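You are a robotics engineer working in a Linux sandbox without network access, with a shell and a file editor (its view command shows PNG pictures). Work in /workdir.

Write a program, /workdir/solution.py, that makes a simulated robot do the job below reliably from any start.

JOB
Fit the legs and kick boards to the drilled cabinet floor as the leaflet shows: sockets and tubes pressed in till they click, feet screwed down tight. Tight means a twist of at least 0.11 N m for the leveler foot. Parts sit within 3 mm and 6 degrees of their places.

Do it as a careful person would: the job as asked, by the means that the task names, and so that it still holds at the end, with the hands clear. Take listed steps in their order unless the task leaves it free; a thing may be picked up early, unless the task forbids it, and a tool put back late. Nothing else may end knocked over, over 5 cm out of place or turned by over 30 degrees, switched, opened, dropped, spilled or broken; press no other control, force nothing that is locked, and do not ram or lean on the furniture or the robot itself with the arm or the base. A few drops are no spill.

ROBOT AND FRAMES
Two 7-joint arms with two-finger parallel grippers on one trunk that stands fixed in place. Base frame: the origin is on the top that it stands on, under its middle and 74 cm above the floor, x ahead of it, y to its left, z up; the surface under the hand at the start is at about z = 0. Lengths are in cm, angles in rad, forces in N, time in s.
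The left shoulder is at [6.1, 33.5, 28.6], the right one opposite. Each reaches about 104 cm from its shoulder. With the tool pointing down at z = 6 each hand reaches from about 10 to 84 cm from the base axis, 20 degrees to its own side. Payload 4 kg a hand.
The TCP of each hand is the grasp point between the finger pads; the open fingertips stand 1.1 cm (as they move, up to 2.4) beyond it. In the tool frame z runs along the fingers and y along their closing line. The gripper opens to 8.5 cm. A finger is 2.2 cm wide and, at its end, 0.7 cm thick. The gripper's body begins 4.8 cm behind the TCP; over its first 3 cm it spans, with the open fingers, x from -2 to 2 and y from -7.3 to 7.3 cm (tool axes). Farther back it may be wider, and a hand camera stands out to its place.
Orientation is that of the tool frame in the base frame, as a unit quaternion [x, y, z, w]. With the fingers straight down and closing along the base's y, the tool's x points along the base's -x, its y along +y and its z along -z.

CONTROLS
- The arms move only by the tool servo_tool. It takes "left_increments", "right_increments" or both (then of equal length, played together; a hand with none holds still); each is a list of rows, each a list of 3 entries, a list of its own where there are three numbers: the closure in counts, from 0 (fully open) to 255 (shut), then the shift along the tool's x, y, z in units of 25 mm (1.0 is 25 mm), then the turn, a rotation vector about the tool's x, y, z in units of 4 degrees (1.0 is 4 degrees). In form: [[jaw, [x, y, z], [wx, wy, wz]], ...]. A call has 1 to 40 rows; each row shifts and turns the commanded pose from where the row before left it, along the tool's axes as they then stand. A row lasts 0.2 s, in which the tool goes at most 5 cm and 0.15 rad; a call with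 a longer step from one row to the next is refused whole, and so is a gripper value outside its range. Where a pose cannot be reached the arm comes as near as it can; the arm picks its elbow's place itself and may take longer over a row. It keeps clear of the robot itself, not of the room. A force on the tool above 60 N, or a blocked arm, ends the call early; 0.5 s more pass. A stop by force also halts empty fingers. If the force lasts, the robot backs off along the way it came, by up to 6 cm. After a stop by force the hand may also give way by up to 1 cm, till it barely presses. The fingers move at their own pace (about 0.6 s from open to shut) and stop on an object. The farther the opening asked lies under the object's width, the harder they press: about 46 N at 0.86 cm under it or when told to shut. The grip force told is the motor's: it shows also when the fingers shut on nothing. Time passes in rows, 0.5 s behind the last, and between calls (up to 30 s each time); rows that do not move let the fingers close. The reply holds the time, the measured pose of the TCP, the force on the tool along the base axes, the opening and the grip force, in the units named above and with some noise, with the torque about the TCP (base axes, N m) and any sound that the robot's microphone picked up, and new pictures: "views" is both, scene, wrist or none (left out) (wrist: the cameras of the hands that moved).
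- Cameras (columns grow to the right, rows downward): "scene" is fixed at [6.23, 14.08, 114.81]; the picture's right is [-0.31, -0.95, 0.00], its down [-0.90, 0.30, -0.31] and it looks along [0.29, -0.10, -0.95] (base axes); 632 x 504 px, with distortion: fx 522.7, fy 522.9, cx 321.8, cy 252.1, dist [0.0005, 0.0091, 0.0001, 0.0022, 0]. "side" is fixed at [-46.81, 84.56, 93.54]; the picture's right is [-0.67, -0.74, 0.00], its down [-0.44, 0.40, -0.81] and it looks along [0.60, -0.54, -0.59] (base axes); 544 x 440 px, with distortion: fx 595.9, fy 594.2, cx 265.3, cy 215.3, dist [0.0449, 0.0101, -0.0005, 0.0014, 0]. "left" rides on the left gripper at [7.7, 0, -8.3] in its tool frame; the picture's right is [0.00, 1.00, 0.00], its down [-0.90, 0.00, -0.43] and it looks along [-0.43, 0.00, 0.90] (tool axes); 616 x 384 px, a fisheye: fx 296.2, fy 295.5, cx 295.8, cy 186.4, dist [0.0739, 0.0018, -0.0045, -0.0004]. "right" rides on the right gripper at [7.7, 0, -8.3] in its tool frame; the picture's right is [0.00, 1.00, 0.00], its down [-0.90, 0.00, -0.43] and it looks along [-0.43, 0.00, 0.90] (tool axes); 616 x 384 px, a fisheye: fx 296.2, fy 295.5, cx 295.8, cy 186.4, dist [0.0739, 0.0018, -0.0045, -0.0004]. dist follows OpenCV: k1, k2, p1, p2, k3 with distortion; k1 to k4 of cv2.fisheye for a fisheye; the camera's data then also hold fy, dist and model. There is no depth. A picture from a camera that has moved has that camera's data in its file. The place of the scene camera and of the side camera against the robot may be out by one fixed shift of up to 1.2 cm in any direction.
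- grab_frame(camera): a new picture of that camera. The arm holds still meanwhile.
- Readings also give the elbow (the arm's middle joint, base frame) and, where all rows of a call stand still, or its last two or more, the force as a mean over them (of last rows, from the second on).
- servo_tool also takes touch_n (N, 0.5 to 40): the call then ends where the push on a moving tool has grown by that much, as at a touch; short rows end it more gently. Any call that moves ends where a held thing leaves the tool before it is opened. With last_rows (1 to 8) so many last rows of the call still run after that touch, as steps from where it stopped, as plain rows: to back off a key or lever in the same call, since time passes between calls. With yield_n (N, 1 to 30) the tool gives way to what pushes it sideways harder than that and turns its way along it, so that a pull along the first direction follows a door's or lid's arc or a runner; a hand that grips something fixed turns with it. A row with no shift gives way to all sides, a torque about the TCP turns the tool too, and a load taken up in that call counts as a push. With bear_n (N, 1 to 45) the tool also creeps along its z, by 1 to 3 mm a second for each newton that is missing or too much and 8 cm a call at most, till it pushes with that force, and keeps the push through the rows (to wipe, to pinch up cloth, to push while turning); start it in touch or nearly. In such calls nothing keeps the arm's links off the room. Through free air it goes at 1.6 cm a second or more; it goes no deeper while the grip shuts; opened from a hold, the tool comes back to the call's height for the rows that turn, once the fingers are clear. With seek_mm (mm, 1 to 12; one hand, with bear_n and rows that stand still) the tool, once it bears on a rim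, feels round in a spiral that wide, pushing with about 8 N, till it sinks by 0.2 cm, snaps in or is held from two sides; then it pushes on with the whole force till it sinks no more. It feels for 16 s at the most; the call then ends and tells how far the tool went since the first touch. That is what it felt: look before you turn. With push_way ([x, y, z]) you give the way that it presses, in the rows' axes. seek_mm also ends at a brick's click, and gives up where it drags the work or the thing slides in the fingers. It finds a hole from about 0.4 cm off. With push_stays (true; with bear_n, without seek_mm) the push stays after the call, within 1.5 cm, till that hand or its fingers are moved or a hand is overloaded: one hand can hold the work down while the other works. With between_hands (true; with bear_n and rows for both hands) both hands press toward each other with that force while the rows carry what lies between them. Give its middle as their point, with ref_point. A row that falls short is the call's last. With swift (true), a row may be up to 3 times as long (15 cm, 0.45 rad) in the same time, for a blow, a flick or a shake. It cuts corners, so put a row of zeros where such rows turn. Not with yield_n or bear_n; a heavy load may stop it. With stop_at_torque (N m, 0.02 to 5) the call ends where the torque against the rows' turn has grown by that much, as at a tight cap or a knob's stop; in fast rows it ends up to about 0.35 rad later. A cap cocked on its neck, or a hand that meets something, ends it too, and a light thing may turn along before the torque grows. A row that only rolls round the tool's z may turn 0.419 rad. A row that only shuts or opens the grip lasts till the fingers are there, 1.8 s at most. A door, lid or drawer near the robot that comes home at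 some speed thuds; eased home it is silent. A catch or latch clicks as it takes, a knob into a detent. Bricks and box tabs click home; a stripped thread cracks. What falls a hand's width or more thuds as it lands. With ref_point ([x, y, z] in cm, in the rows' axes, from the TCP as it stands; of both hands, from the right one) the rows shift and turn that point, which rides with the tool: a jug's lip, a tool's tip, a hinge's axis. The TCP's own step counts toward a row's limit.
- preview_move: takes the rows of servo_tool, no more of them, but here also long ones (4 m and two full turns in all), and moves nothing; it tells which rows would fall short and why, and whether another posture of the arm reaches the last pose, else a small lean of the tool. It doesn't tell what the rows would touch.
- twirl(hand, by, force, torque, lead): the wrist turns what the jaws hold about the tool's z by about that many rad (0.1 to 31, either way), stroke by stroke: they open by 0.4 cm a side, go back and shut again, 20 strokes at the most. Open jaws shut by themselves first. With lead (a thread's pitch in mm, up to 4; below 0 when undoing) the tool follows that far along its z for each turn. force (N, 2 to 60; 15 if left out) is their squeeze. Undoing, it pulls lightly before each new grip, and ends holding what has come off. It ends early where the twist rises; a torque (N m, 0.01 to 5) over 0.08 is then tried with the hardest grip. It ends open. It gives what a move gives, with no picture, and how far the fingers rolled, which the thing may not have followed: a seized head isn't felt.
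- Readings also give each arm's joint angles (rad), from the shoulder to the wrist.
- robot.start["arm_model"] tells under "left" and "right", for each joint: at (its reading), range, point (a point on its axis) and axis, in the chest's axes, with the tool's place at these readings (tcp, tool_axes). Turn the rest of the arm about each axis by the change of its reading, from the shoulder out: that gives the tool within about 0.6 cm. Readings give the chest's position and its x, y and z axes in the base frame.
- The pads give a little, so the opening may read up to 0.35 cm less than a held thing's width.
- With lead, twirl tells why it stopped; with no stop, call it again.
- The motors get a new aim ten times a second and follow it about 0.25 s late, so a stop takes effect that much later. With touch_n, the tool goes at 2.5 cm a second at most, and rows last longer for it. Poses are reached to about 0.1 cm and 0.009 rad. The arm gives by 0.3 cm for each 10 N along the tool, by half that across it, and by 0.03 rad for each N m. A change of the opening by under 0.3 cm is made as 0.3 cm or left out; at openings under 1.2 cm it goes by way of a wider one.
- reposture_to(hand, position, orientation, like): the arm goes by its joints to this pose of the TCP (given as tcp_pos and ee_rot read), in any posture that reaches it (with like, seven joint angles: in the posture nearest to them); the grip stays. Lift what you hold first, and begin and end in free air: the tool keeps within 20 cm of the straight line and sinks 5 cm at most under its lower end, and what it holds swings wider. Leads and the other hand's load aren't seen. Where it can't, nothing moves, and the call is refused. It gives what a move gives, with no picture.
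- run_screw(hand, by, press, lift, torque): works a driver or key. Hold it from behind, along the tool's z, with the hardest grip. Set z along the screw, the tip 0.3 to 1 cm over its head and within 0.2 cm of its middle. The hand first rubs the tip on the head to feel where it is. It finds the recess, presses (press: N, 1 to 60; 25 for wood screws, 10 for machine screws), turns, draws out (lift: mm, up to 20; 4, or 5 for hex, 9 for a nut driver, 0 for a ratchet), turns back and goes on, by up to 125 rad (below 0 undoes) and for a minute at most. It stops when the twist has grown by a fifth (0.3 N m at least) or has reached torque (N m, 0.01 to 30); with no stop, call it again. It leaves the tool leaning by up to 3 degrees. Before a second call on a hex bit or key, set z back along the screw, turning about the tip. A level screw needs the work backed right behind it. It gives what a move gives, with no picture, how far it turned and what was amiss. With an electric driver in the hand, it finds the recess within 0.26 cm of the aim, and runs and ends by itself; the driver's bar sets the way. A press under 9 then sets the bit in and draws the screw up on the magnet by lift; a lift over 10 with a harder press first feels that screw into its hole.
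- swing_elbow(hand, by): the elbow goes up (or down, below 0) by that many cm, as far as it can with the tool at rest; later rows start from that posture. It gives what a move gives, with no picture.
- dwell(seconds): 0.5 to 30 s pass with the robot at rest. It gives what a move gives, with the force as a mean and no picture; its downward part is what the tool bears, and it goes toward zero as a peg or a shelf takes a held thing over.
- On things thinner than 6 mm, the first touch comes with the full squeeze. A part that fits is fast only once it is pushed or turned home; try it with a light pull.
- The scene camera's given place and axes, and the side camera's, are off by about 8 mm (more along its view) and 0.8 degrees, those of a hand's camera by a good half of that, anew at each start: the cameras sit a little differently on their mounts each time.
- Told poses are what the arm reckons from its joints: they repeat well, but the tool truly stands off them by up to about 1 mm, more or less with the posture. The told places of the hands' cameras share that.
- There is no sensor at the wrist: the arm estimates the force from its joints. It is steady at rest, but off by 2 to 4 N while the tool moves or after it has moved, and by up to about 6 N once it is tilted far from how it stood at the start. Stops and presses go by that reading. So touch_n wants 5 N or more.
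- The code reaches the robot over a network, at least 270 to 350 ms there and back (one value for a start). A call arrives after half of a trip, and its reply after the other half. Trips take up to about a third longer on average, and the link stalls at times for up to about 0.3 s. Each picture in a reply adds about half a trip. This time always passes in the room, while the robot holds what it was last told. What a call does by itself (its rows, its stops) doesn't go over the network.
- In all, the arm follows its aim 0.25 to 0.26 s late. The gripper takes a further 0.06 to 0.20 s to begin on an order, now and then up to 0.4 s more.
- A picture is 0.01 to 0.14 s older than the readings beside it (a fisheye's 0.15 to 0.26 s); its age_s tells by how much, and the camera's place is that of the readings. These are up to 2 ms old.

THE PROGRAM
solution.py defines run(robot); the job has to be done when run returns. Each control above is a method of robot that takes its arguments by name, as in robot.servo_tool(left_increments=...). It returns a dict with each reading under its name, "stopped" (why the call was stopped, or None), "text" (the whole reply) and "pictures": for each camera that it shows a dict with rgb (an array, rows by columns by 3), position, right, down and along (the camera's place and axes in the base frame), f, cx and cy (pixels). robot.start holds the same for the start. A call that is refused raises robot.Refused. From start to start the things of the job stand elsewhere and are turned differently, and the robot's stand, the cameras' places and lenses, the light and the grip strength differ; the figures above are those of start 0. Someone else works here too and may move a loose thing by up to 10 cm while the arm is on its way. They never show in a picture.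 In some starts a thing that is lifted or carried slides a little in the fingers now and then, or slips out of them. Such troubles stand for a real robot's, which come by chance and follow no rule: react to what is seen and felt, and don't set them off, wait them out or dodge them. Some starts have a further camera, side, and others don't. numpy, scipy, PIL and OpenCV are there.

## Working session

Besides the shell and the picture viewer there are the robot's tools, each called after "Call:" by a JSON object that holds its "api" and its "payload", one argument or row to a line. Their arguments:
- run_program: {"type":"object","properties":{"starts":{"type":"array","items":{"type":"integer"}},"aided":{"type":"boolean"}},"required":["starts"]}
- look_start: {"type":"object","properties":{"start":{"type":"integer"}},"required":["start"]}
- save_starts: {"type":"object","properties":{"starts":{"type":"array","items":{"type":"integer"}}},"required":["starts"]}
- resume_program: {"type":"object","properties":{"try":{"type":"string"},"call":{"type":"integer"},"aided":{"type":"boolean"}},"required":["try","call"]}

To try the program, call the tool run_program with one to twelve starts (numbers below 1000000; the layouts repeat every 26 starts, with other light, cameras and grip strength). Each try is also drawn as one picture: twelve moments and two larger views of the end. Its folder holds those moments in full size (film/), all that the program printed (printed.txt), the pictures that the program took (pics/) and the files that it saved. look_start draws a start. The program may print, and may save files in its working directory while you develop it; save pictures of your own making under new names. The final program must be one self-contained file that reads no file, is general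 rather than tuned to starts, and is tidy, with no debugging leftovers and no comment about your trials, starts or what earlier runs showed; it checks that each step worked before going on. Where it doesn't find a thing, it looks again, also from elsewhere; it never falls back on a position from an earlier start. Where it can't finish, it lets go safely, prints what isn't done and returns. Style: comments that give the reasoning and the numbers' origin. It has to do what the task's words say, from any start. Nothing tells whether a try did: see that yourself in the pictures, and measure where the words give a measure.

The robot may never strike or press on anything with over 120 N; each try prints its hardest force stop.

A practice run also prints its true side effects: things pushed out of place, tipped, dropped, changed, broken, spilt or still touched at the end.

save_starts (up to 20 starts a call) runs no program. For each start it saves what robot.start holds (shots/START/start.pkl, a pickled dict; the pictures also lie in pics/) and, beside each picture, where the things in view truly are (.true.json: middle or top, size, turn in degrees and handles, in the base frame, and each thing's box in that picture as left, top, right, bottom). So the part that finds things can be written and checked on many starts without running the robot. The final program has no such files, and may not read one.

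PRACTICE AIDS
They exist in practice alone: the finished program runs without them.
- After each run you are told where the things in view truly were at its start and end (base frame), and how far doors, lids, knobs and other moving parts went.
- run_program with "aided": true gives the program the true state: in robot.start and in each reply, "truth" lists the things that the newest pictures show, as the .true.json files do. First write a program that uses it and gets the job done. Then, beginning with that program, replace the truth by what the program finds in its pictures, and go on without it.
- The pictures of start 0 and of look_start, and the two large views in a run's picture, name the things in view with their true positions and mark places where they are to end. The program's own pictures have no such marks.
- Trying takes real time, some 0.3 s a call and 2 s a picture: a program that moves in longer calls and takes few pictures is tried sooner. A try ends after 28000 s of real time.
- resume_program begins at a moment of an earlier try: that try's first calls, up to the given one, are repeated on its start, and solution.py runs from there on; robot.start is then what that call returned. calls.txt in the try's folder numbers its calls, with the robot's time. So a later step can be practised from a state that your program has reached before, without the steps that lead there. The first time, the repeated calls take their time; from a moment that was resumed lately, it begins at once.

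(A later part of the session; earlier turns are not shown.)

```bash
cd /workdir && cat src/p6_bench.py
```

```text
# ======================================================================== keeping track of the bench

LOOK_OPENING = 4.2                   # fingers that are shut further hide the middle of the picture


def camera_on(point, bearing, slant, distance):
    """A camera that looks at a point, leaning toward the bearing by `slant` degrees (below 0: away)."""
    return (flat(*point[:2], bearing, point[2]) @ turn(Y, -slant * DEG) @ turn(X, math.pi)
            @ turn(Z, math.pi / 2) @ shift([0, 0, -distance]))


class Bench:
    """What is where, as the hand cameras have seen it."""

    def __init__(self, robot):
        self.robot = robot
        self.arms = [Arm(robot, "left"), Arm(robot, "right")]
        self.floor, self.racks, self.leaflet, self.parts = None, None, None, []
        # What is in the way but has no model. Till the table's place is known, that is all ahead up to
        # the leaflet's height, and all to the left up to the tripod's.
        self.blocks = [box(22, 120, -120, 120, 0, 29), box(-60, 17, 55, 120, 0, 48)]
        self.misses = []             # parts that were not there when a hand came for them
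        self.focus = None            # the thing last worked on

    def other(self, arm):
        return self.arms[arm is self.arms[0]]

    def fitted(self, kind=None):
        return [part for part in self.parts if part.seat is not None and kind in (None, part.kind)]

    def loose(self, kind):
        return [part for part in self.parts if part.seat is None and part.kind == kind]

    def seats(self, kind):
        """The free seats of a kind, as things in the poses in which they are let go."""
        free = [seat for seat in SEATS[kind] if not any(part.seat is seat for part in self.parts)]
        return [Thing(kind, self.floor.pose @ seat @ shift(PROUD.get(kind, 0) * Z), seat) for seat in free]

    def inland(self, points):
        """How far points lie inside the table's edge."""
        local = (points[..., None, :2] - place(self.racks.pose)[:2]) @ self.racks.pose[:2, :2] - TABLE
        along = unit(np.roll(TABLE, -1, 0) - TABLE)
        return (along[:, 0] * local[..., 1] - along[:, 1] * local[..., 0]).min(-1)

    def things(self, *but):
        return [thing for thing in (self.floor, self.racks, self.leaflet, *self.parts) if thing and thing not in but]

    def obstacles(self, arm, *but, parked=False):
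        other = self.other(arm)
        return (POST + [BEHIND_POST] + COLUMNS[other.side] + other.solids(other.parked if parked else other.q)
                + self.blocks + solids_of(self.things(*but, arm.load)))

    def cover(self, *but):
        return hiding(self.things(*but))

    def park(self, arm):
        if np.abs(arm.q - arm.parked).max() > 0.2:
            arm.travel(arm.parked, self.obstacles(arm))

    def go(self, arm, q):
        self.park(self.other(arm))
        arm.travel(q, self.obstacles(arm))

    # ---------------------------------------------------------------- looking

    def look(self, arm):
        return View(self.robot.grab_frame(camera=arm.side)["pictures"][arm.side], arm, self.arms)

    def look_from(self, arms, cameras):
        """A list with a picture from the handiest of the camera poses (the first for choice), if any can be had."""
        tools, ways = np.array(cameras) @ inv(CAMERA), []
        for arm in arms:
            solids = self.obstacles(arm, parked=True)
            q, cost = arm.postures(tools, solids)
            cost[arm.hand_gaps(tools, arm.hand_balls(), solids) < 2] = np.inf
            ways += [(cost[i] + i / len(cost), arm, q[i]) for i in np.flatnonzero(np.isfinite(cost))]
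        for _, arm, q in sorted(ways, key=lambda way: way[0])[:3]:
            with contextlib.suppress(NoWay):
                self.go(arm, q)
                return [self.look(arm)]
        return []

    def sweep(self, arm, astray=0):
        """Four pictures from 45 cm that cover an arm's half of the bench; `astray` cm off the usual places."""
        side, views = 1 if arm.side == "left" else -1, []
        for x, y, bearing in ((27, 54, 150), (38, 42, 10), (42, 12, -30), (16, 12, -110)):
            eye = [x, side * y, 45] + astray * arm.dice.uniform([-1, -1, -1], [1, 1, 0])
            views += self.look_from([arm], [camera_on(eye, side * (bearing + more) * DEG, slant, 0)
                                            for slant in (0, 10) for more in (0, -20, 20)])
        return views

    def look_over(self, point, distance, but=None):
        """Three pictures of a place from different sides, for choice with the fingers straight down."""
        views, cover = [], self.cover(but, self.floor, self.racks) + POST
        for bearing in (0, 120, 240):
            cameras = [camera_on(point, (bearing + more) * DEG, slant, distance + back) for back in (0, 6, 12)
                       for slant in (-25, -35, -12) for more in (0, 20, -20, 40, -40)]
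            cameras.sort(key=lambda camera: any(solid.hides(place(camera), point[None])[0] for solid in cover))
            views += self.look_from(self.arms, cameras)
        return views

    def circle(self, arm):
        """Three pictures of the floor with the hand turned differently, which tell how its camera sits."""
        middle, views = place(self.floor.pose @ shift([0, 0, FLOOR_TOP])), []
        bearing = math.atan2(*(middle - arm.chain.points[0])[1::-1])
        for aside in (-75, 0, 75):
            views += self.look_from([arm], [camera_on(middle, bearing + (aside + more) * DEG, 0, 32) @ shift([0, 3, 0])
                                            for more in (0, 15, -15, 30, -30)])
        return views

    def survey(self):
        """Look over the whole bench, calibrate both hand cameras on the floor, and find everything."""
        for arm in self.arms:        # up and back first: the hands may start just over the leaflet
            back = unit((arm.chain.points[0] - place(arm.tool)) * [1, 1, 0])
            with contextlib.suppress(Setback):
                arm.line(shift(6 * back + max(0, 35 - arm.tool[2, 3]) * Z) @ arm.tool, 4)
        views = []
        for astray in (0, 8, 8, 8):
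            views += self.sweep(self.arms[1], astray) + self.sweep(self.arms[0], astray)
            if self.find_floor(views) and self.find_furniture(views):
                break
        else:
            raise Setback("the cabinet floor, the racks and the leaflet are not all to be seen")
        views += self.circle(self.arms[0]) + self.circle(self.arms[1])
        self.find_floor(views)
        self.find_furniture(views)
        for fallen in (False, True):
            self.find_parts(views, fallen)

    def find_floor(self, views):
        """Find the cabinet floor wherever it lies, if it shows; its front is the side with the blue label."""
        mounts, found = {arm: arm.mount for arm in self.arms}, []
        for pose in guesses("floor", np.eye(4), np.arange(0, 180, 5) * DEG, views, [], 2):
            floor = Thing("floor", pose)
            for reach in (14, 5):
                score = fit(floor, views, [], [2, 2, 0, 0, 0, 0.1], reach=reach, mounts=self.arms)
            found.append((score, floor, [arm.mount for arm in self.arms]))
            for arm in self.arms:
                arm.mount = mounts[arm]
        score, floor, mounts = max(found, key=lambda find: find[0], default=(0, None, None))
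        if score < (0.3 if self.fitted() else 0.4):
            return False
        for arm, mount in zip(self.arms, mounts):
            arm.mount = mount
        self.floor = self.floor or Thing("floor", floor.pose)

        def likeness(pose):
            self.move_floor(pose)
            label = carry(pose, [(x, y, FLOOR_TOP) for x in range(-2, 6) for y in (-8, -7, -6, -5)])
            return (shade(label, views, [], lambda view: view.tint("label"))
                    + support([edges(part, view, self.cover(part), 3) for part in self.fitted() for view in views]))

        self.move_floor(max(spun(floor.pose, "floor", 2), key=likeness))
        return True

    def find_furniture(self, views):
        """Find the racks, which tell where the table is, and the leaflet on it; true if both show."""
        def find(kind, yaws, flips, where):
            things = [Thing(kind, pose) for guess in guesses(kind, np.eye(4), yaws * DEG, views, [], 3, where)
                      for pose in spun(guess, kind, flips)]
            for thing, reach in itertools.product(things, (14, 6)):
                thing.score = fit(thing, views, [], [3, 3, 0, 0, 0, 0.15], reach=reach)
            return max((thing for thing in things if thing.score > 0.45), key=lambda thing: thing.score, default=None)

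        self.racks = find("racks", np.arange(0, 180, 5), 2, True) or self.racks
        if self.racks:
            yaws = heading(self.racks.pose) / DEG % 360 + np.arange(-30, 31, 5)
            self.leaflet = find("leaflet", yaws, 1, self.inland(CELLS) > 5) or self.leaflet
        if self.leaflet:
            self.blocks = [solid.moved(self.racks.pose) for solid in FIXTURES]
        return bool(self.leaflet)

    def odds(self, thing):
        """What speaks against a find: a hand has looked there in vain, or it is far from where the part was lost."""
        far = length((self.focus.middle() - thing.middle())[:2]) if self.focus and self.focus.kind == thing.kind else 0
        vain = sum(miss.kind == thing.kind and length(miss.middle() - thing.middle()) < 2 for miss in self.misses)
        return 0.6 ** vain * np.interp(far, (20, 40), (1, 0.6))

    def miss(self, part):
        """Note that a part is not where it seemed, or not as it seemed."""
        self.focus, part.lost = part, True
        self.misses.append(part)

    def find_parts(self, views, fallen):
        """Find the parts that are not known yet, on the table but not behind the leaflet; gives them."""
        behind = carry(inv(self.leaflet.pose), np.dstack([CELLS, 0 * CELLS[..., 0]]))
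        where, fresh = (self.inland(CELLS) > -3) & ((behind[..., 0] < 0) | (np.abs(behind[..., 1]) > 21)), []
        for kinds in (BOARDS, ("connector", *ROUND)):
            wanted = [kind for kind in kinds for _ in range(len(self.seats(kind)) - len(self.loose(kind)))]
            hints = ([landed(self.focus, self.things()), *self.seats(self.focus.kind)]
                     if self.focus and self.focus.kind in wanted else [])
            found = search(wanted, views, self.things(), where, fallen, hints, self.odds) if wanted else []
            self.parts += found
            fresh += found
        for part in fresh:           # the connector's ends look alike, but it topples with its top outward
            if part.kind == "connector" and self.focus:
                outward = self.focus.pose[:3, 2] + 0.2 * (part.middle() - self.focus.middle()) * [1, 1, 0] + 2 * Z
                part.pose = part.pose @ (END_OVER["connector"] if part.pose[:3, 2] @ outward < 0 else np.eye(4))
        for part, view in itertools.product(fresh, views):
            if part.kind == "tube" and unit(place(view.pose) - part.middle()) @ part.pose[:3, 2] > 0.7:
                self.read_ends(part, view)
        return fresh

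    def follow_floor(self, views):
        """Find the floor, with what is fitted to it, near where it was; true if it is there.

        The fit is free to take up the arm's own error, so that it holds for this hand as it stands.
        """
        floor, riders = self.floor, self.fitted()
        known = flat(*place(floor.pose)[:2], heading(floor.pose))
        found = [(0.45, known)]      # right fits score 0.63 to 0.88, partly right ones up to 0.52
        for reach, spread in ((8, 0.3), (20, 1.5), (45, 3.0)):
            self.move_floor(known)
            found.append((fit(floor, views, self.cover(floor, *riders), [spread, spread, 0.1, 0.003, 0.003, spread / 25],
                              reach=reach, riders=riders), floor.pose))
            if found[-1][0] > 0.62:
                break
        floor.score, pose = max(found, key=lambda find: find[0])
        self.move_floor(pose)
        return pose is not known

    def check_floor(self, arm):
        """Take a picture from where a hand stands, by which the floor is found anew."""
        view = self.look(arm)
        if not self.follow_floor([view]):
            self.focus, self.floor.lost = self.floor, True
            raise Setback("the cabinet floor is not where it was")
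        return view

    def move_floor(self, pose):
        change = pose @ inv(self.floor.pose)
        for thing in (self.floor, *self.fitted()):
            thing.pose = change @ thing.pose

    def shown(self, thing, views):
        """Those of the views that would show most of a thing where it is thought to be."""
        points, cover = thing.points(), self.cover(thing, *self.fitted())
        return [view for view in best_views(thing, views, cover)
                if view.shows(points, cover).mean() > 0.7 and length(place(view.pose) - thing.middle()) < 60]

    def review(self, point):
        """Look again at a place, and over the whole bench while something is missing."""
        for arm in self.arms:
            if not arm.load and arm.width < LOOK_OPENING:
                arm.fingers(LOOK_OPENING + 1)
        views = self.look_over(point * [1, 1, 0] + 2 * Z, 36)
        for wider in (False, True, False, True, False):
            if wider:
                views += self.sweep(self.arms[1], 8) + self.sweep(self.arms[0], 8)
            if self.shown(self.floor, views) or self.floor.lost:
                self.floor.lost = not self.follow_floor(views) and not self.find_floor(views)
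            for part in [part for part in self.parts if part.seat is None]:
                seen = self.shown(part, views)
                if len(seen) > 1 and all(arm.load is not part for arm in self.arms) and not self.refit_part(part, seen):
                    self.parts.remove(part)
            for part in self.find_parts(views, True):
                views += self.study(part)
            if not self.floor.lost and len(self.parts) == sum(map(len, SEATS.values())):
                break
        if self.floor.lost:
            raise Setback("the cabinet floor is not to be seen")

    def study(self, part):
        """Look at a new find from close by, to tell how it lies or that it is none; gives the pictures."""
        views = self.look_over(part.middle(), 30 if part.kind in BOARDS else 22, part)
        if views and not self.refit_part(part, views, True):
            self.parts.remove(part)
            self.misses.append(part)
            return views
        for seat in self.seats(part.kind):       # a part that has slipped at its seat may have dropped into it
            if length((part.middle() - seat.middle()) * [1, 1, 0.15]) < 0.6 and part.tilt() < 10:
                part.seat = seat.seat
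        return views

    def over_seat(self, part, views):
        """How far a fitted part stands over its seat; None if it is not there."""
        seat, cover, found = self.floor.pose @ part.seat, self.cover(part), []
        play = 0.04 if part.kind in ROUND else 0.1
        for up in np.arange(0, PROUD.get(part.kind, 0.6) + 0.1, 0.6):
            part.pose = shift(up * Z) @ seat
            spread = [play, play, 0.3, 0.01, 0.01, 0.1 if part.kind == "connector" else 0.02]
            found.append((fit(part, views, cover, spread), part.pose))
        part.score, part.pose = max(found, key=lambda find: find[0])
        return part.pose[2, 3] - seat[2, 3] if part.score > LIKELY else None

    def refit_part(self, part, views, fallen=False):
        """Find a loose part near where it was, in pictures from close by; true if it is there."""
        known = self.things(part)
        found = settle(part.kind, [part.pose], views, known, 8)
        if found.score < SURE:       # it may be further off than its edges are looked for
            found = settle(part.kind, [found.pose, *(shift(0.8 * ring(6)) @ part.pose)], views, known, 8)
        found = resolve(found, views, known, fallen, 8)
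        part.score = found.score
        if found.score < LIKELY:
            return False
        part.pose = found.pose
        if part.kind == "tube":
            for view in views[:3]:
                self.read_ends(part, view)
        return True

    def expect(self, part, views):
        """Refit a loose part that a hand has come for."""
        if not self.refit_part(part, views):
            self.miss(part)
            raise Setback(f"a {part.kind} is not where it was")

    def read_ends(self, tube, view):
        """Add what a picture tells of which end of a tube is open; its pose has that end at the top.

        Seen at a slant, a bore darkens by 0.16 or more from its far lip toward the eye, whatever the
        light; the closed end by 0.04 at most.
        """
        cover = self.cover(tube)
        for sign, shown in ((1, tube.pose), (-1, tube.pose @ END_OVER["tube"])):
            eye = carry(inv(shown), [place(view.pose)])[0] - 9.1 * Z
            end = shown @ flat(0, 0, math.atan2(eye[1], eye[0]), 9.1)
            if (unit(eye)[2] > 0.45 and view.shows(carry(end, 1.1 * ring(12)), cover).mean() > 0.9
                    and shade(carry(end, 0.9 * ring(12)), [view], [], lambda view: view.tint("table")) < 0.05):
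                light = [shade(carry(end, [(x, y, 0) for y in (-0.3, 0, 0.3)]), [view], [], lambda view: view.light)
                         for x in (0.6, 0.3, 0, -0.3, -0.6, -0.8, -1.0)]
                tube.bore += sign * (22 / length(eye)) ** 2 * np.clip(max(light[3:]) - min(light[:3]) - 0.12, -0.12, 0.4)
        if tube.bore < 0:
            tube.pose, tube.bore = tube.pose @ END_OVER["tube"], -tube.bore

    def check_ends(self, tube):
        """Look at the ends of a tube, as far as a hand camera gets to see them, till they are known."""
        for ends, turns in (((1, 0), (0, -20, 20, -35, 35)), ((1,), (20, -20, 0, 35, -35)), ((0,), (-20, 20, 0, -35, 35))):
            if tube.bore >= 0.2:
                return
            self.focus, cover, cameras = tube, self.cover(tube) + POST, []
            for slant, more, distance, end in itertools.product((50, 40, 33), turns, (22, 30, 17), ends):
                out = tube.pose[:3, 2] * (2 * end - 1)
                rim = carry(tube.pose, 1.2 * ring(8) + 9.1 * end * Z)
                camera = camera_on(rim.mean(0), math.atan2(out[1], out[0]) + more * DEG, -slant, distance)
                if -camera[:3, 2] @ out > 0.5 and not any(solid.hides(place(camera), rim).any() for solid in cover):
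                    cameras.append(camera)
            views = self.look_from(self.arms, cameras) if cameras else []
            if views:
                self.expect(tube, views)
        tube.bore = max(tube.bore, 0.2)              # go by the best guess: the wrong end will not click
```

```bash
cd /workdir && head -c 29000 src/p7_job.py
```

```text
# ======================================================================== the job

# The leaflet's fifth step has both the short board and the connector. The board goes first: its clips
# then have only the tubes to find, and the connector slides down over the two boards' ends.
ORDER = ("socket", "tube", "long board", "short board", "connector", "foot")
CLICKING = ("socket", "tube")
# A twist of 0.1 N m leaves a foot 12 degrees short of the end of its thread and 0.22 brings it there;
# much more only turns the loose floor on the table.
SNUG, TIGHT = 0.1, 0.25


class Job(Bench):
    """The leaflet's steps."""

    steps = 0                        # how many have gone into fitting the present part

    def run(self):
        try:
            self.survey()
            self.assemble()
            if not self.inspect():
                self.assemble()
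        except Setback as trouble:
            print(f"Giving up: {trouble}.")
        self.finish()

    def missing(self, kind):
        return len(SEATS[kind]) - sum(part.home for part in self.fitted(kind))

    def assemble(self):
        """Fit one kind after another, looking again after each setback, till a part takes too many steps."""
        counts, troubled = collections.Counter(), False
        while kind := next(filter(self.missing, ORDER), None):
            self.steps = counts[kind, self.missing(kind)] = counts[kind, self.missing(kind)] + 1
            if self.steps > 16:
                raise Setback(f"a {kind} cannot be fitted")
            try:
                if troubled:
                    self.recover()
                troubled = False
                self.step(kind)
            except Setback as trouble:
                print(f"Setback: {trouble}.")
                troubled = True

    def step(self, kind):
        """Do the next thing toward fitting a kind."""
        for arm in self.arms:
            if arm.load:
                return self.carry_on(arm, kind)
        for part in self.fitted(kind):
            if not part.home:
                return self.secure(part)
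        for tube in self.loose("tube"):
            if kind == "tube":
                self.check_ends(tube)
        plan = kind == "long board" and self.make_way() or self.choose(kind)
        tool = self.come_for(plan)
        if tool is None:
            return None
        if plan.put is None:
            return self.shove(plan, tool)
        self.pick_up(plan, tool)
        if plan.goal.seat is None:
            return self.set_down(plan.arm, plan.goal, plan.put)
        return self.insert(plan.arm, plan.goal.seat, plan.put)

    def inspect(self):
        """Look at the finished work; true if all that can be seen of it shows in its place."""
        views = self.look_over(place(self.floor.pose) + 6 * Z, 36)
        if not self.follow_floor(views):
            raise Setback("the finished work is not to be seen")
        for part in self.fitted():
            if part.kind not in CLICKING:
                over = self.over_seat(part, views)
                part.home = over is not None and over < 0.3 and self.askew(part) < 4 * DEG
        return all(part.home for part in self.parts)

    def finish(self):
        """Put down what is still held, take the hands clear, and tell what is not done."""
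        for arm in self.arms:
            for action in (self.back_off, self.put_away, self.unload, self.park):
                try:
                    action(arm)
                except Setback as trouble:
                    print(f"In clearing up: {trouble}.")
        left = [f"{self.missing(kind)} x {kind}" for kind in ORDER if self.missing(kind)]
        print(f"Not fitted: {', '.join(left)}." if left else "All parts are fitted.")

    # ---------------------------------------------------------------- planning

    def spots(self, part, shun=None):
        """Places to set a part down: the floor's middle, and then bare table in good reach, well off what it shuns."""
        cells = CELLS[::6, ::6].reshape(-1, 2)
        points = np.c_[cells, np.ones(len(cells))]
        solids = solids_of(self.things(part)) + self.blocks + POST + COLUMNS["left"] + COLUMNS["right"]
        room = np.min([solid.distance(points) for solid in solids], 0)
        # With the fingers down, a hand reaches from 28 to 70 cm from its shoulder's axis.
        out = np.array([length(cells - arm.chain.points[0, :2]) for arm in self.arms])
        reach = np.minimum(np.minimum(out - 30, 66 - out), 5).clip(-10)
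        worth = np.minimum(room, 10) + reach.max(0) + 0.3 * reach.min(0) - length(points - part.middle()) / 20
        worth[(self.inland(cells) < 8) | (room < 5) | (cells[:, 0] < 8)] = -np.inf
        if shun:
            worth[shun.body().distance(points) < (8 if shun is self.floor else 20)] = -np.inf
        spots = [] if shun else [place(self.floor.pose @ shift([0, 0, FLOOR_TOP]))]
        while len(spots) < 7 and np.isfinite(worth.max()):
            spots.append(points[worth.argmax()] * [1, 1, 0])
            worth[length(points - spots[-1]) < 12] = -np.inf
        return spots

    def planner(self, gone=(), come=()):
        """A planner for the bench as it is, or as it will be when some things have gone and others come."""
        return Planner(self.arms, lambda arm, part: self.obstacles(arm, part, *gone, parked=True) + solids_of(come))

    def choose(self, kind):
        """A plan that fits a part of a kind; else one that sets it down handier, shoves it or clears round it."""
        planner, parts, seats = self.planner(), self.loose(kind), self.seats(kind)
        if not parts:
            raise Setback(f"a {kind} is not to be seen")
        plan = planner.direct(parts, seats)
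        for part in parts:
            plan = plan or planner.staged(part, seats, self.spots(part))
        for part in parts:
            plan = plan or planner.shoved(part, self.inland)
        for part in parts:
            plan = plan or self.clear_round(part)
        if not plan:                 # it may not be there, or not as it seems
            for part in parts:
                self.miss(part)
            raise Setback(f"no hand gets at a {kind}")
        return planner.smoothed(plan) if plan.put else plan

    def clear_round(self, part):
        """A plan that sets a part's neighbour aside: one that alone bars the way to it, else the nearest."""
        def distance(other):
            return part.body().distance(other.points()).min()

        def bars(other):
            planner = self.planner([other])
            return planner.best(part, part, [part], False) or planner.shoved(part, self.inland)

        loose = [other for kind in ORDER for other in self.loose(kind) if other is not part]
        near = sorted((other for other in loose if distance(other) < 15), key=distance)
        plans = (self.planner().staged(other, self.seats(other.kind), self.spots(other, part))
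                 for other in itertools.chain(filter(bars, near), near))
        return next(filter(None, plans), None)

    def make_way(self):
        """A plan that sets aside a part which no hand would get at once the boards stand, if there is one."""
        now = self.planner()
        later = self.planner([board for kind in BOARDS for board in self.loose(kind)],
                             [seat for kind in BOARDS for seat in self.seats(kind)])
        for part in self.loose("connector") + self.loose("foot"):
            seats = self.seats(part.kind)
            if not later.direct([part], seats) and not later.staged(part, seats, self.spots(part)):
                plan = now.staged(part, seats, self.spots(part, self.floor), later)
                if plan:
                    return now.smoothed(plan)
        return None

    # ---------------------------------------------------------------- handling loose parts

    def go_over(self, arm, stand, by):
        """Travel to that far over a stand."""
        q = stand.q
        for share in (0.25, 0.5, 0.75, 1):
            q = arm.chain.follow(q, shift(share * by * away(stand.tool)) @ stand.tool, 4)
        self.go(arm, q)

    def descend(self, arm, tool):
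        """Bring the hand down to a pose, feeling for anything in its way."""
        arm.exactly(shift(3.5 * away(tool)) @ tool)
        arm.line(tool, 0.5, touch_n=TOUCH + 2)
        if apart(arm.tool, tool)[0] > 0.3:
            raise Setback(f"the hand has met something on its way to a {self.focus.kind}")

    def let_go(self, arm, opening):
        arm.load = None
        arm.fingers(opening)
        arm.line(shift(LIFT * away(arm.tool)) @ arm.aim, 2.0)

    def come_for(self, plan):
        """Bring the hand over a loose part and look at it from close by.

        Gives the planned tool pose for the part as it now shows, or None if that calls for a new plan.
        """
        arm, part, before = plan.arm, plan.part, plan.part.pose
        self.focus = part
        part.tried.append(plan.pick.tool)
        arm.fingers(plan.pick.opening or LOOK_OPENING)
        self.go_over(arm, plan.pick, LIFT)
        self.expect(part, [self.look(arm)])
        # A round part's spin about its own axis means nothing.
        tool = (swung(before, part.pose, part.kind) if part.kind in ROUND else part.pose @ inv(before)) @ plan.pick.tool
        distance, angle = apart(tool, plan.pick.tool)
        if distance > 1.0 or angle > 10 * DEG:
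            part.tried.pop()
            return None
        return tool

    def pick_up(self, plan, tool):
        arm, part = plan.arm, plan.part
        self.descend(arm, tool)
        arm.fingers(0)
        if arm.width < 0.6:
            self.miss(part)
        # Good grips read within 0.1 cm, but the face that the connector lies on is hard to tell.
        if abs(arm.width - plan.grip.width) > (0.7 if part.kind == "connector" and not plan.grip.fits else 0.22):
            raise Setback(f"the fingers have not got a {part.kind} as they should")
        # Closing, the fingers bring the part to their middle and square with their pads.
        arm.load, arm.hold = part, centred(inv(arm.tool) @ part.pose, inv(tool) @ part.pose)
        part.offered = 0
        arm.rise(LIFT)

    def shove(self, plan, tool):
        """Slide a part with shut fingertips, which come down about 0.9 cm behind it, or else on top of it."""
        arm, part = plan.arm, plan.part
        way = (plan.goal.middle() - part.middle()) * [1, 1, 0]
        arm.fingers(0)
        self.descend(arm, tool)
        slack = 0.9 * unit(way) * (arm.tips() < part.points()[:, 2].max())
        if not slack.any():
            arm.line(shift(-1.5 * Z) @ tool, 0.15, touch_n=TOUCH)
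        start = arm.aim
        arm.line(shift(way + slack) @ start, 0.5, touch_n=TOUCH + 4)
        part.pose = shift(place(arm.tool) - place(start) - slack) @ part.pose
        arm.line(shift(-0.7 * slack) @ arm.aim)
        self.let_go(arm, 0)
        self.review(part.middle())

    def refit_load(self, arm, view):
        """See how the load sits in the fingers: as it was taken, unless it has clearly slid. False if in doubt.

        Left free, the fit trades depth and pitch against each other by 0.2 cm and 3 degrees, so the freer
        fits have handicaps. A load that is rightly known scores 0.4 or more.
        """
        part, cover, found = arm.load, self.cover(arm.load), []
        for slide, pitch, reach, handicap in ((0.05, 0.012, 8, 0), (0.5, 0.012, 12, 0.1), (1.0, 0.012, 25, 0.1),
                                              (0.5, 0.1, 12, 0.2)):
            trial = Thing(part.kind, part.pose)
            trial.score = fit(trial, [view], cover, [0.1 + slide, 0.08, slide, 0.01, pitch, 0.01], arm.tool, reach)
            if length(trial.middle() - part.middle()) < 0.9:
                found.append((trial.score - handicap, trial))
        best = max(found, key=lambda find: find[0], default=(0, Thing(part.kind, part.pose)))[1]
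        part.score, part.pose, arm.hold = best.score, best.pose, inv(arm.tool) @ best.pose
        return part.score > 0.37

    def tool_for(self, arm, goal):
        """The tool pose that has the load at a goal."""
        if arm.load.kind in ROUND:
            return swung(arm.load.pose, goal, arm.load.kind) @ arm.tool
        return goal @ inv(arm.hold)

    def probe(self, arm, tool, start, end):
        """Feel downward from `start` over a tool pose to `end` over it; gives how far over it the tool stops."""
        arm.exactly(shift(start * Z) @ tool)
        arm.line(shift(end * Z) @ tool, 0.15, touch_n=TOUCH)
        return arm.tool[2, 3] - tool[2, 3]

    def set_down(self, arm, goal, stand):
        """Lower the load till it touches and let go; if that is not where it should, it has to be found anew."""
        part = self.focus = arm.load
        self.go_over(arm, stand, 4)
        known = self.refit_load(arm, self.look(arm))
        tool = self.tool_for(arm, goal.pose)
        if arm.line(shift(Z) @ tool, 0.5, touch_n=TOUCH + 4):
            arm.line(shift(-1.5 * Z) @ tool, 0.15, touch_n=TOUCH)
        part.lost = not known or abs(arm.tool[2, 3] - tool[2, 3]) > 0.5
        self.let_go(arm, stand.opening if known else FULL_OPENING)
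        if part.lost:
            raise Setback(f"a {part.kind} has been set down by feel")

    # ---------------------------------------------------------------- fitting

    def target(self, kind, seat, view):
        """Where a part is to go, by a picture of the place: the connector where the boards truly meet."""
        pose = self.floor.pose @ seat
        if kind == "connector":
            boards = [board for board in self.fitted() if board.kind in BOARDS]
            for board in boards:
                fit(board, [view], self.cover(board), [0.1, 0.1, 0.02, 0.003, 0, 0.01], reach=4)
            normals = np.array([board.pose[:2, 1] for board in boards])
            pose[:2, 3] = np.linalg.solve(normals, (normals * [place(board.pose)[:2] for board in boards]).sum(1))
            for board in boards:     # a channel has 0.1 cm of play each way, of which a board's end may take some
                along = carry(inv(board.pose), [place(pose)])[0, 0]
                gap = abs(along) - SHAPES[board.kind][0].half[0] - 0.9
                pose[:3, 3] += board.pose[:3, 0] * np.sign(along) * max(0.1 - gap, 0) / 2
        return pose

    def enter(self, arm, seat):
        """Bring the load into the mouth of its seat; gives the tool pose that has it home.

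        Where it lands on the rim, it is lifted, looked at again and tried a little to one side after
        another: dragged over the rim, a long part would turn between the fingers.
        """
        kind, entry = arm.load.kind, ENTRY[arm.load.kind]
        depth = 0.4 if kind in ROUND else 1.5        # a board that has only one clip on a tube gives by 1 cm
        sides, limit = ring(6)[[0, 2, 4, 1, 3, 5]], entry - depth
        for i, aside in enumerate((0 * Z, 0 * Z, *(0.13 * sides), *(0.27 * sides))):
            view = self.check_floor(arm)
            if not self.refit_load(arm, view) and self.steps < 6:     # in the end a try is better than none
                arm.load.offered = 2
                raise Setback(f"a {kind} does not show in the fingers as it was taken")
            tool = shift(aside) @ self.tool_for(arm, self.target(kind, seat, view))
            if kind == "foot" and i == 0:
                # Its stem sinks only 0.3 cm, so the rim's height is felt first, off to the side of a
                # finger, where the touch cannot tilt the foot.
                limit = self.probe(arm, tool @ shift(1.2 * Y), entry + 0.5, entry - 0.5) - 0.15
                arm.rise(0.7)
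            over = self.probe(arm, tool, entry + 0.5, entry - depth - 0.6)
            if over < limit:
                return tool
            arm.rise(entry + 0.7 - over)
        raise Setback(f"a {kind} does not go in")

    def insert(self, arm, seat, stand):
        """Bring the load to its seat, and home as far as that goes with the grip that it is held in."""
        part = self.focus = arm.load
        proud, clicks = PROUD.get(part.kind, 0), arm.clicks
        part.offered += 1
        self.go_over(arm, stand, ENTRY[part.kind] - proud + 2)
        tool = self.enter(arm, seat)
        if not arm.stopped:
            arm.line(shift((proud - 0.4 * (part.kind != "connector")) * Z) @ tool, 0.4, touch_n=TOUCH + 2)
        if part.kind in CLICKING:
            part.home = self.click_in(arm, clicks)
        elif arm.tool[2, 3] - tool[2, 3] > proud + 0.3:
            arm.bear(12, 8)
        part.seat, part.pose = seat, shift(proud * (part.kind == "foot") * Z) @ self.floor.pose @ seat
        part.bore = 0.0
        self.let_go(arm, stand.opening)
        view = self.check_floor(arm)
        if not part.home:
            part.home = self.confirm(part, view) < 0.15 and part.kind in BOARDS

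    def click_in(self, arm, clicks):
        """Push down harder and harder, up to the 45 N that a push fit may take; true once a click is heard."""
        for force in (35, 45):
            if arm.clicks == clicks:
                arm.bear(force, 5)
        return arm.clicks > clicks

    def confirm(self, part, view):
        """How far a part that has been put in its place stands over its seat."""
        over = self.over_seat(part, [view])
        if over is None:
            part.lost = True
            raise Setback(f"a {part.kind} has not stayed in its place")
        if part.kind == "tube":
            self.read_ends(part, view)
            if part.tilt() > 90:
                part.seat = None
                raise Setback("a tube stands in its socket upside down")
        return over

    def askew(self, part):
        """By what angle a fitted part is turned out of its seat."""
        return 0 if part.kind in ROUND else abs(heading(inv(self.floor.pose @ part.seat) @ part.pose))

    def reach_for(self, part, ways, plays):
        """Bring the handier hand over a fitted part, for one of the grips; gives the arm and its tool pose there."""
        self.focus = part
        stands = [(found.cost + way.cost, found, arm) for way in ways for arm in self.arms
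                  if (found := stand(arm, way, part, self.obstacles(arm, part, parked=True), plays))]
        if not stands:
            raise Setback(f"no hand gets at a {part.kind}")
        _, found, arm = min(stands, key=lambda option: option[0])
        arm.fingers(max(found.opening, LOOK_OPENING))
        self.go_over(arm, found, LIFT)
        before = part.middle()
        self.confirm(part, self.check_floor(arm))
        if arm.opening != found.opening:
            arm.fingers(found.opening)
        return arm, shift(part.middle() - before) @ found.tool

    def secure(self, part):
        """Bring a part that is in its place home for good."""
        if part.kind == "foot":
            self.screw(part)
        elif part.kind == "connector":
            self.close_up(part)
        else:
            self.press(part)
        part.home = True

    def press(self, part):
        """Push a part down with the fingertips, which also feel how high it stands."""
        top, opening = height(part.kind), 2.4 * (part.kind == "socket")      # one tip on each side of its bore
        ways = [grip([0, 0, top + 1], opening, AROUND[::2], pitch, 0, abs(pitch) / 20) for pitch in (0, -25, 25)]
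        arm, tool = self.reach_for(part, ways, (0,))
        clicks = arm.clicks
        self.probe(arm, tool, 1.0, -4.0)
        if part.kind not in CLICKING:
            arm.bear(20, 8)
        elif not self.click_in(arm, clicks):         # the force reading may flatter: 1.5 cm of give are 50 N
            down = inv(arm.aim) @ shift(-0.15 * Z) @ arm.aim
            with contextlib.suppress(Setback):
                arm.rows([down] * 10 + [inv(down)] * 10)
        part.home = arm.clicks > clicks and part.kind in CLICKING
        seat = self.floor.pose @ part.seat
        over = arm.tips() - seat[2, 3] - top
        arm.rise(LIFT)
        if over > 0.25 and not part.home:
            raise Setback(f"a {part.kind} does not go down")
        part.pose = seat

    def close_up(self, connector):
        """Slide both boards home in the connector's channels, which squares it.

        Each mm between a board's end and the core lets the connector turn by 2.5 degrees more.
        """
        if connector.pose[2, 3] - (self.floor.pose @ connector.seat)[2, 3] > 0.15:
            self.press(connector)
        for board in self.fitted(BOARDS[0]) + self.fitted(BOARDS[1]):
            arm, tool = self.reach_for(board, [way for way in grips(board.kind) if way.cost < 2], PUT_PLAYS)
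            opening = arm.opening
            self.descend(arm, tool)
            arm.fingers(0)
            arm.line(shift(0.45 * unit(place(connector.pose) - place(board.pose))) @ arm.aim, 0.1, touch_n=TOUCH + 6)
            self.let_go(arm, opening)

    def screw(self, foot):
        """Screw down a foot that lies on its tube, with the tool on its axis and the fingertips over the boards."""
        arm, tool = self.reach_for(foot, [grip([0, 0, 2.7], 4.8, AROUND, 0, 0.65, 0)], PUT_PLAYS)
        self.descend(arm, tool)
        # Run down gently, since the end of the thread comes at speed, and only then pull tight. A call
        # lasts a minute at most; the thread's three turns are 19 rad.
        left, torque, tight = 23.0, SNUG, False
        while left > 0.5 and not tight:
            risen = arm.twirl(left, torque)
            left -= max(abs(arm.rolled), 0.5)
            tight, torque = risen and torque == TIGHT, TIGHT if risen else SNUG
        arm.rise(LIFT)
        foot.pose = self.floor.pose @ foot.seat
        over = self.confirm(foot, self.check_floor(arm))
        if over > PROUD["foot"] - 0.2:       # its thread has not taken: it lies cocked and is to be put in anew
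            foot.seat = None
        if over > 0.25 or not tight:
            raise Setback("a foot is not screwed down")

    # ---------------------------------------------------------------- after a setback

    def back_off(self, arm):
        """Free a hand of what it pinches without carrying it, and take it up."""
        with contextlib.suppress(Setback):
            if not arm.load and arm.opening == 0 and arm.width > 0.6:
                arm.fingers(min(arm.width + 1, FULL_OPENING))
            if arm.tool[2, 3] < 30:
                arm.line(shift(LIFT * (Z if arm.load else away(arm.tool))) @ arm.tool, 2.0)

    def recover(self):
        """Get the hands clear, then see how things stand; a load is not swung about for that without need."""
        for arm in self.arms:
            self.back_off(arm)
        self.parts = [part for part in self.parts if not part.lost]
        if self.floor.lost or not any(arm.load for arm in self.arms):
            self.review(self.focus.middle() + self.arms[0].dice.uniform(-3, 3, 3))

    def carry_on(self, arm, kind):
        """Bring a part that is still in the fingers to a seat once more, if it is due, or else put it away."""
        part, way, planner = arm.load, held(arm), self.planner()
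        found = [(put.cost, put, goal.seat) for goal in self.seats(kind)
                 if part.kind == kind and part.offered < 2 and (put := planner.stand(arm, way, goal, part, PUT_PLAYS))]
        if not found:
            return self.put_away(arm)
        _, put, seat = min(found, key=lambda option: option[0])
        return self.insert(arm, seat, put)

    def put_away(self, arm):
        """Set the load, if any, down anywhere that the hand can as it holds it."""
        if not arm.load:
            return None
        part, way, planner, hand = arm.load, held(arm), self.planner(), arm.hand_balls()
        # For choice it is to lie still; else it is let go as it hangs, just over the table.
        lowest = min((carry(arm.tool, hand[:, :3])[:, 2] - hand[:, 3]).min() - 0.5, part.lowest())
        rests = [layings(part.kind, tilt) for tilt in RESTS[part.kind]]
        rests.append(spun(shift(-part.middle() * [1, 1, 0] - lowest * Z) @ part.pose, part.kind, 8))
        for poses, spot in itertools.product(rests, self.spots(part, self.floor)):
            for goal in (Thing(part.kind, shift(spot) @ pose) for pose in poses):
                if planner.fits(goal, part) and (put := planner.stand(arm, way, goal, part, PUT_PLAYS)):
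                    return self.set_down(arm, goal, put)
        return self.unload(arm)

    def unload(self, arm):
        """As a last resort, lower the load, if any, straight down till it touches, and let go."""
        if part := arm.load:
            arm.line(shift(-(part.lowest() + 1) * Z) @ arm.tool, 0.5, touch_n=TOUCH)
            self.focus, part.lost = part, True
            self.let_go(arm, min(arm.width + 2, FULL_OPENING))
            raise Setback(f"a {part.kind} has been let down where it was")


def swung(before, after, kind):
    """The least motion that brings a round part's axis and middle from one pose to another."""
    axis = np.cross(before[:3, 2], after[:3, 2])
    swing = turn(unit(axis), math.atan2(length(axis), before[:3, 2] @ after[:3, 2]))
    return shift(Thing(kind, after).middle()) @ swing @ shift(-Thing(kind, before).middle())


def centred(measured, planned):
    """A part's pose in the tool frame: along the pads as measured, across them as planned."""
    change = measured @ inv(planned)
    pitch = Rotation.from_matrix(change[:3, :3]).as_rotvec()[1]
    return shift(place(change) * [1, 0, 1]) @ turn(Y, pitch) @ planned


def run(robot):
    Job(robot).run()
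```

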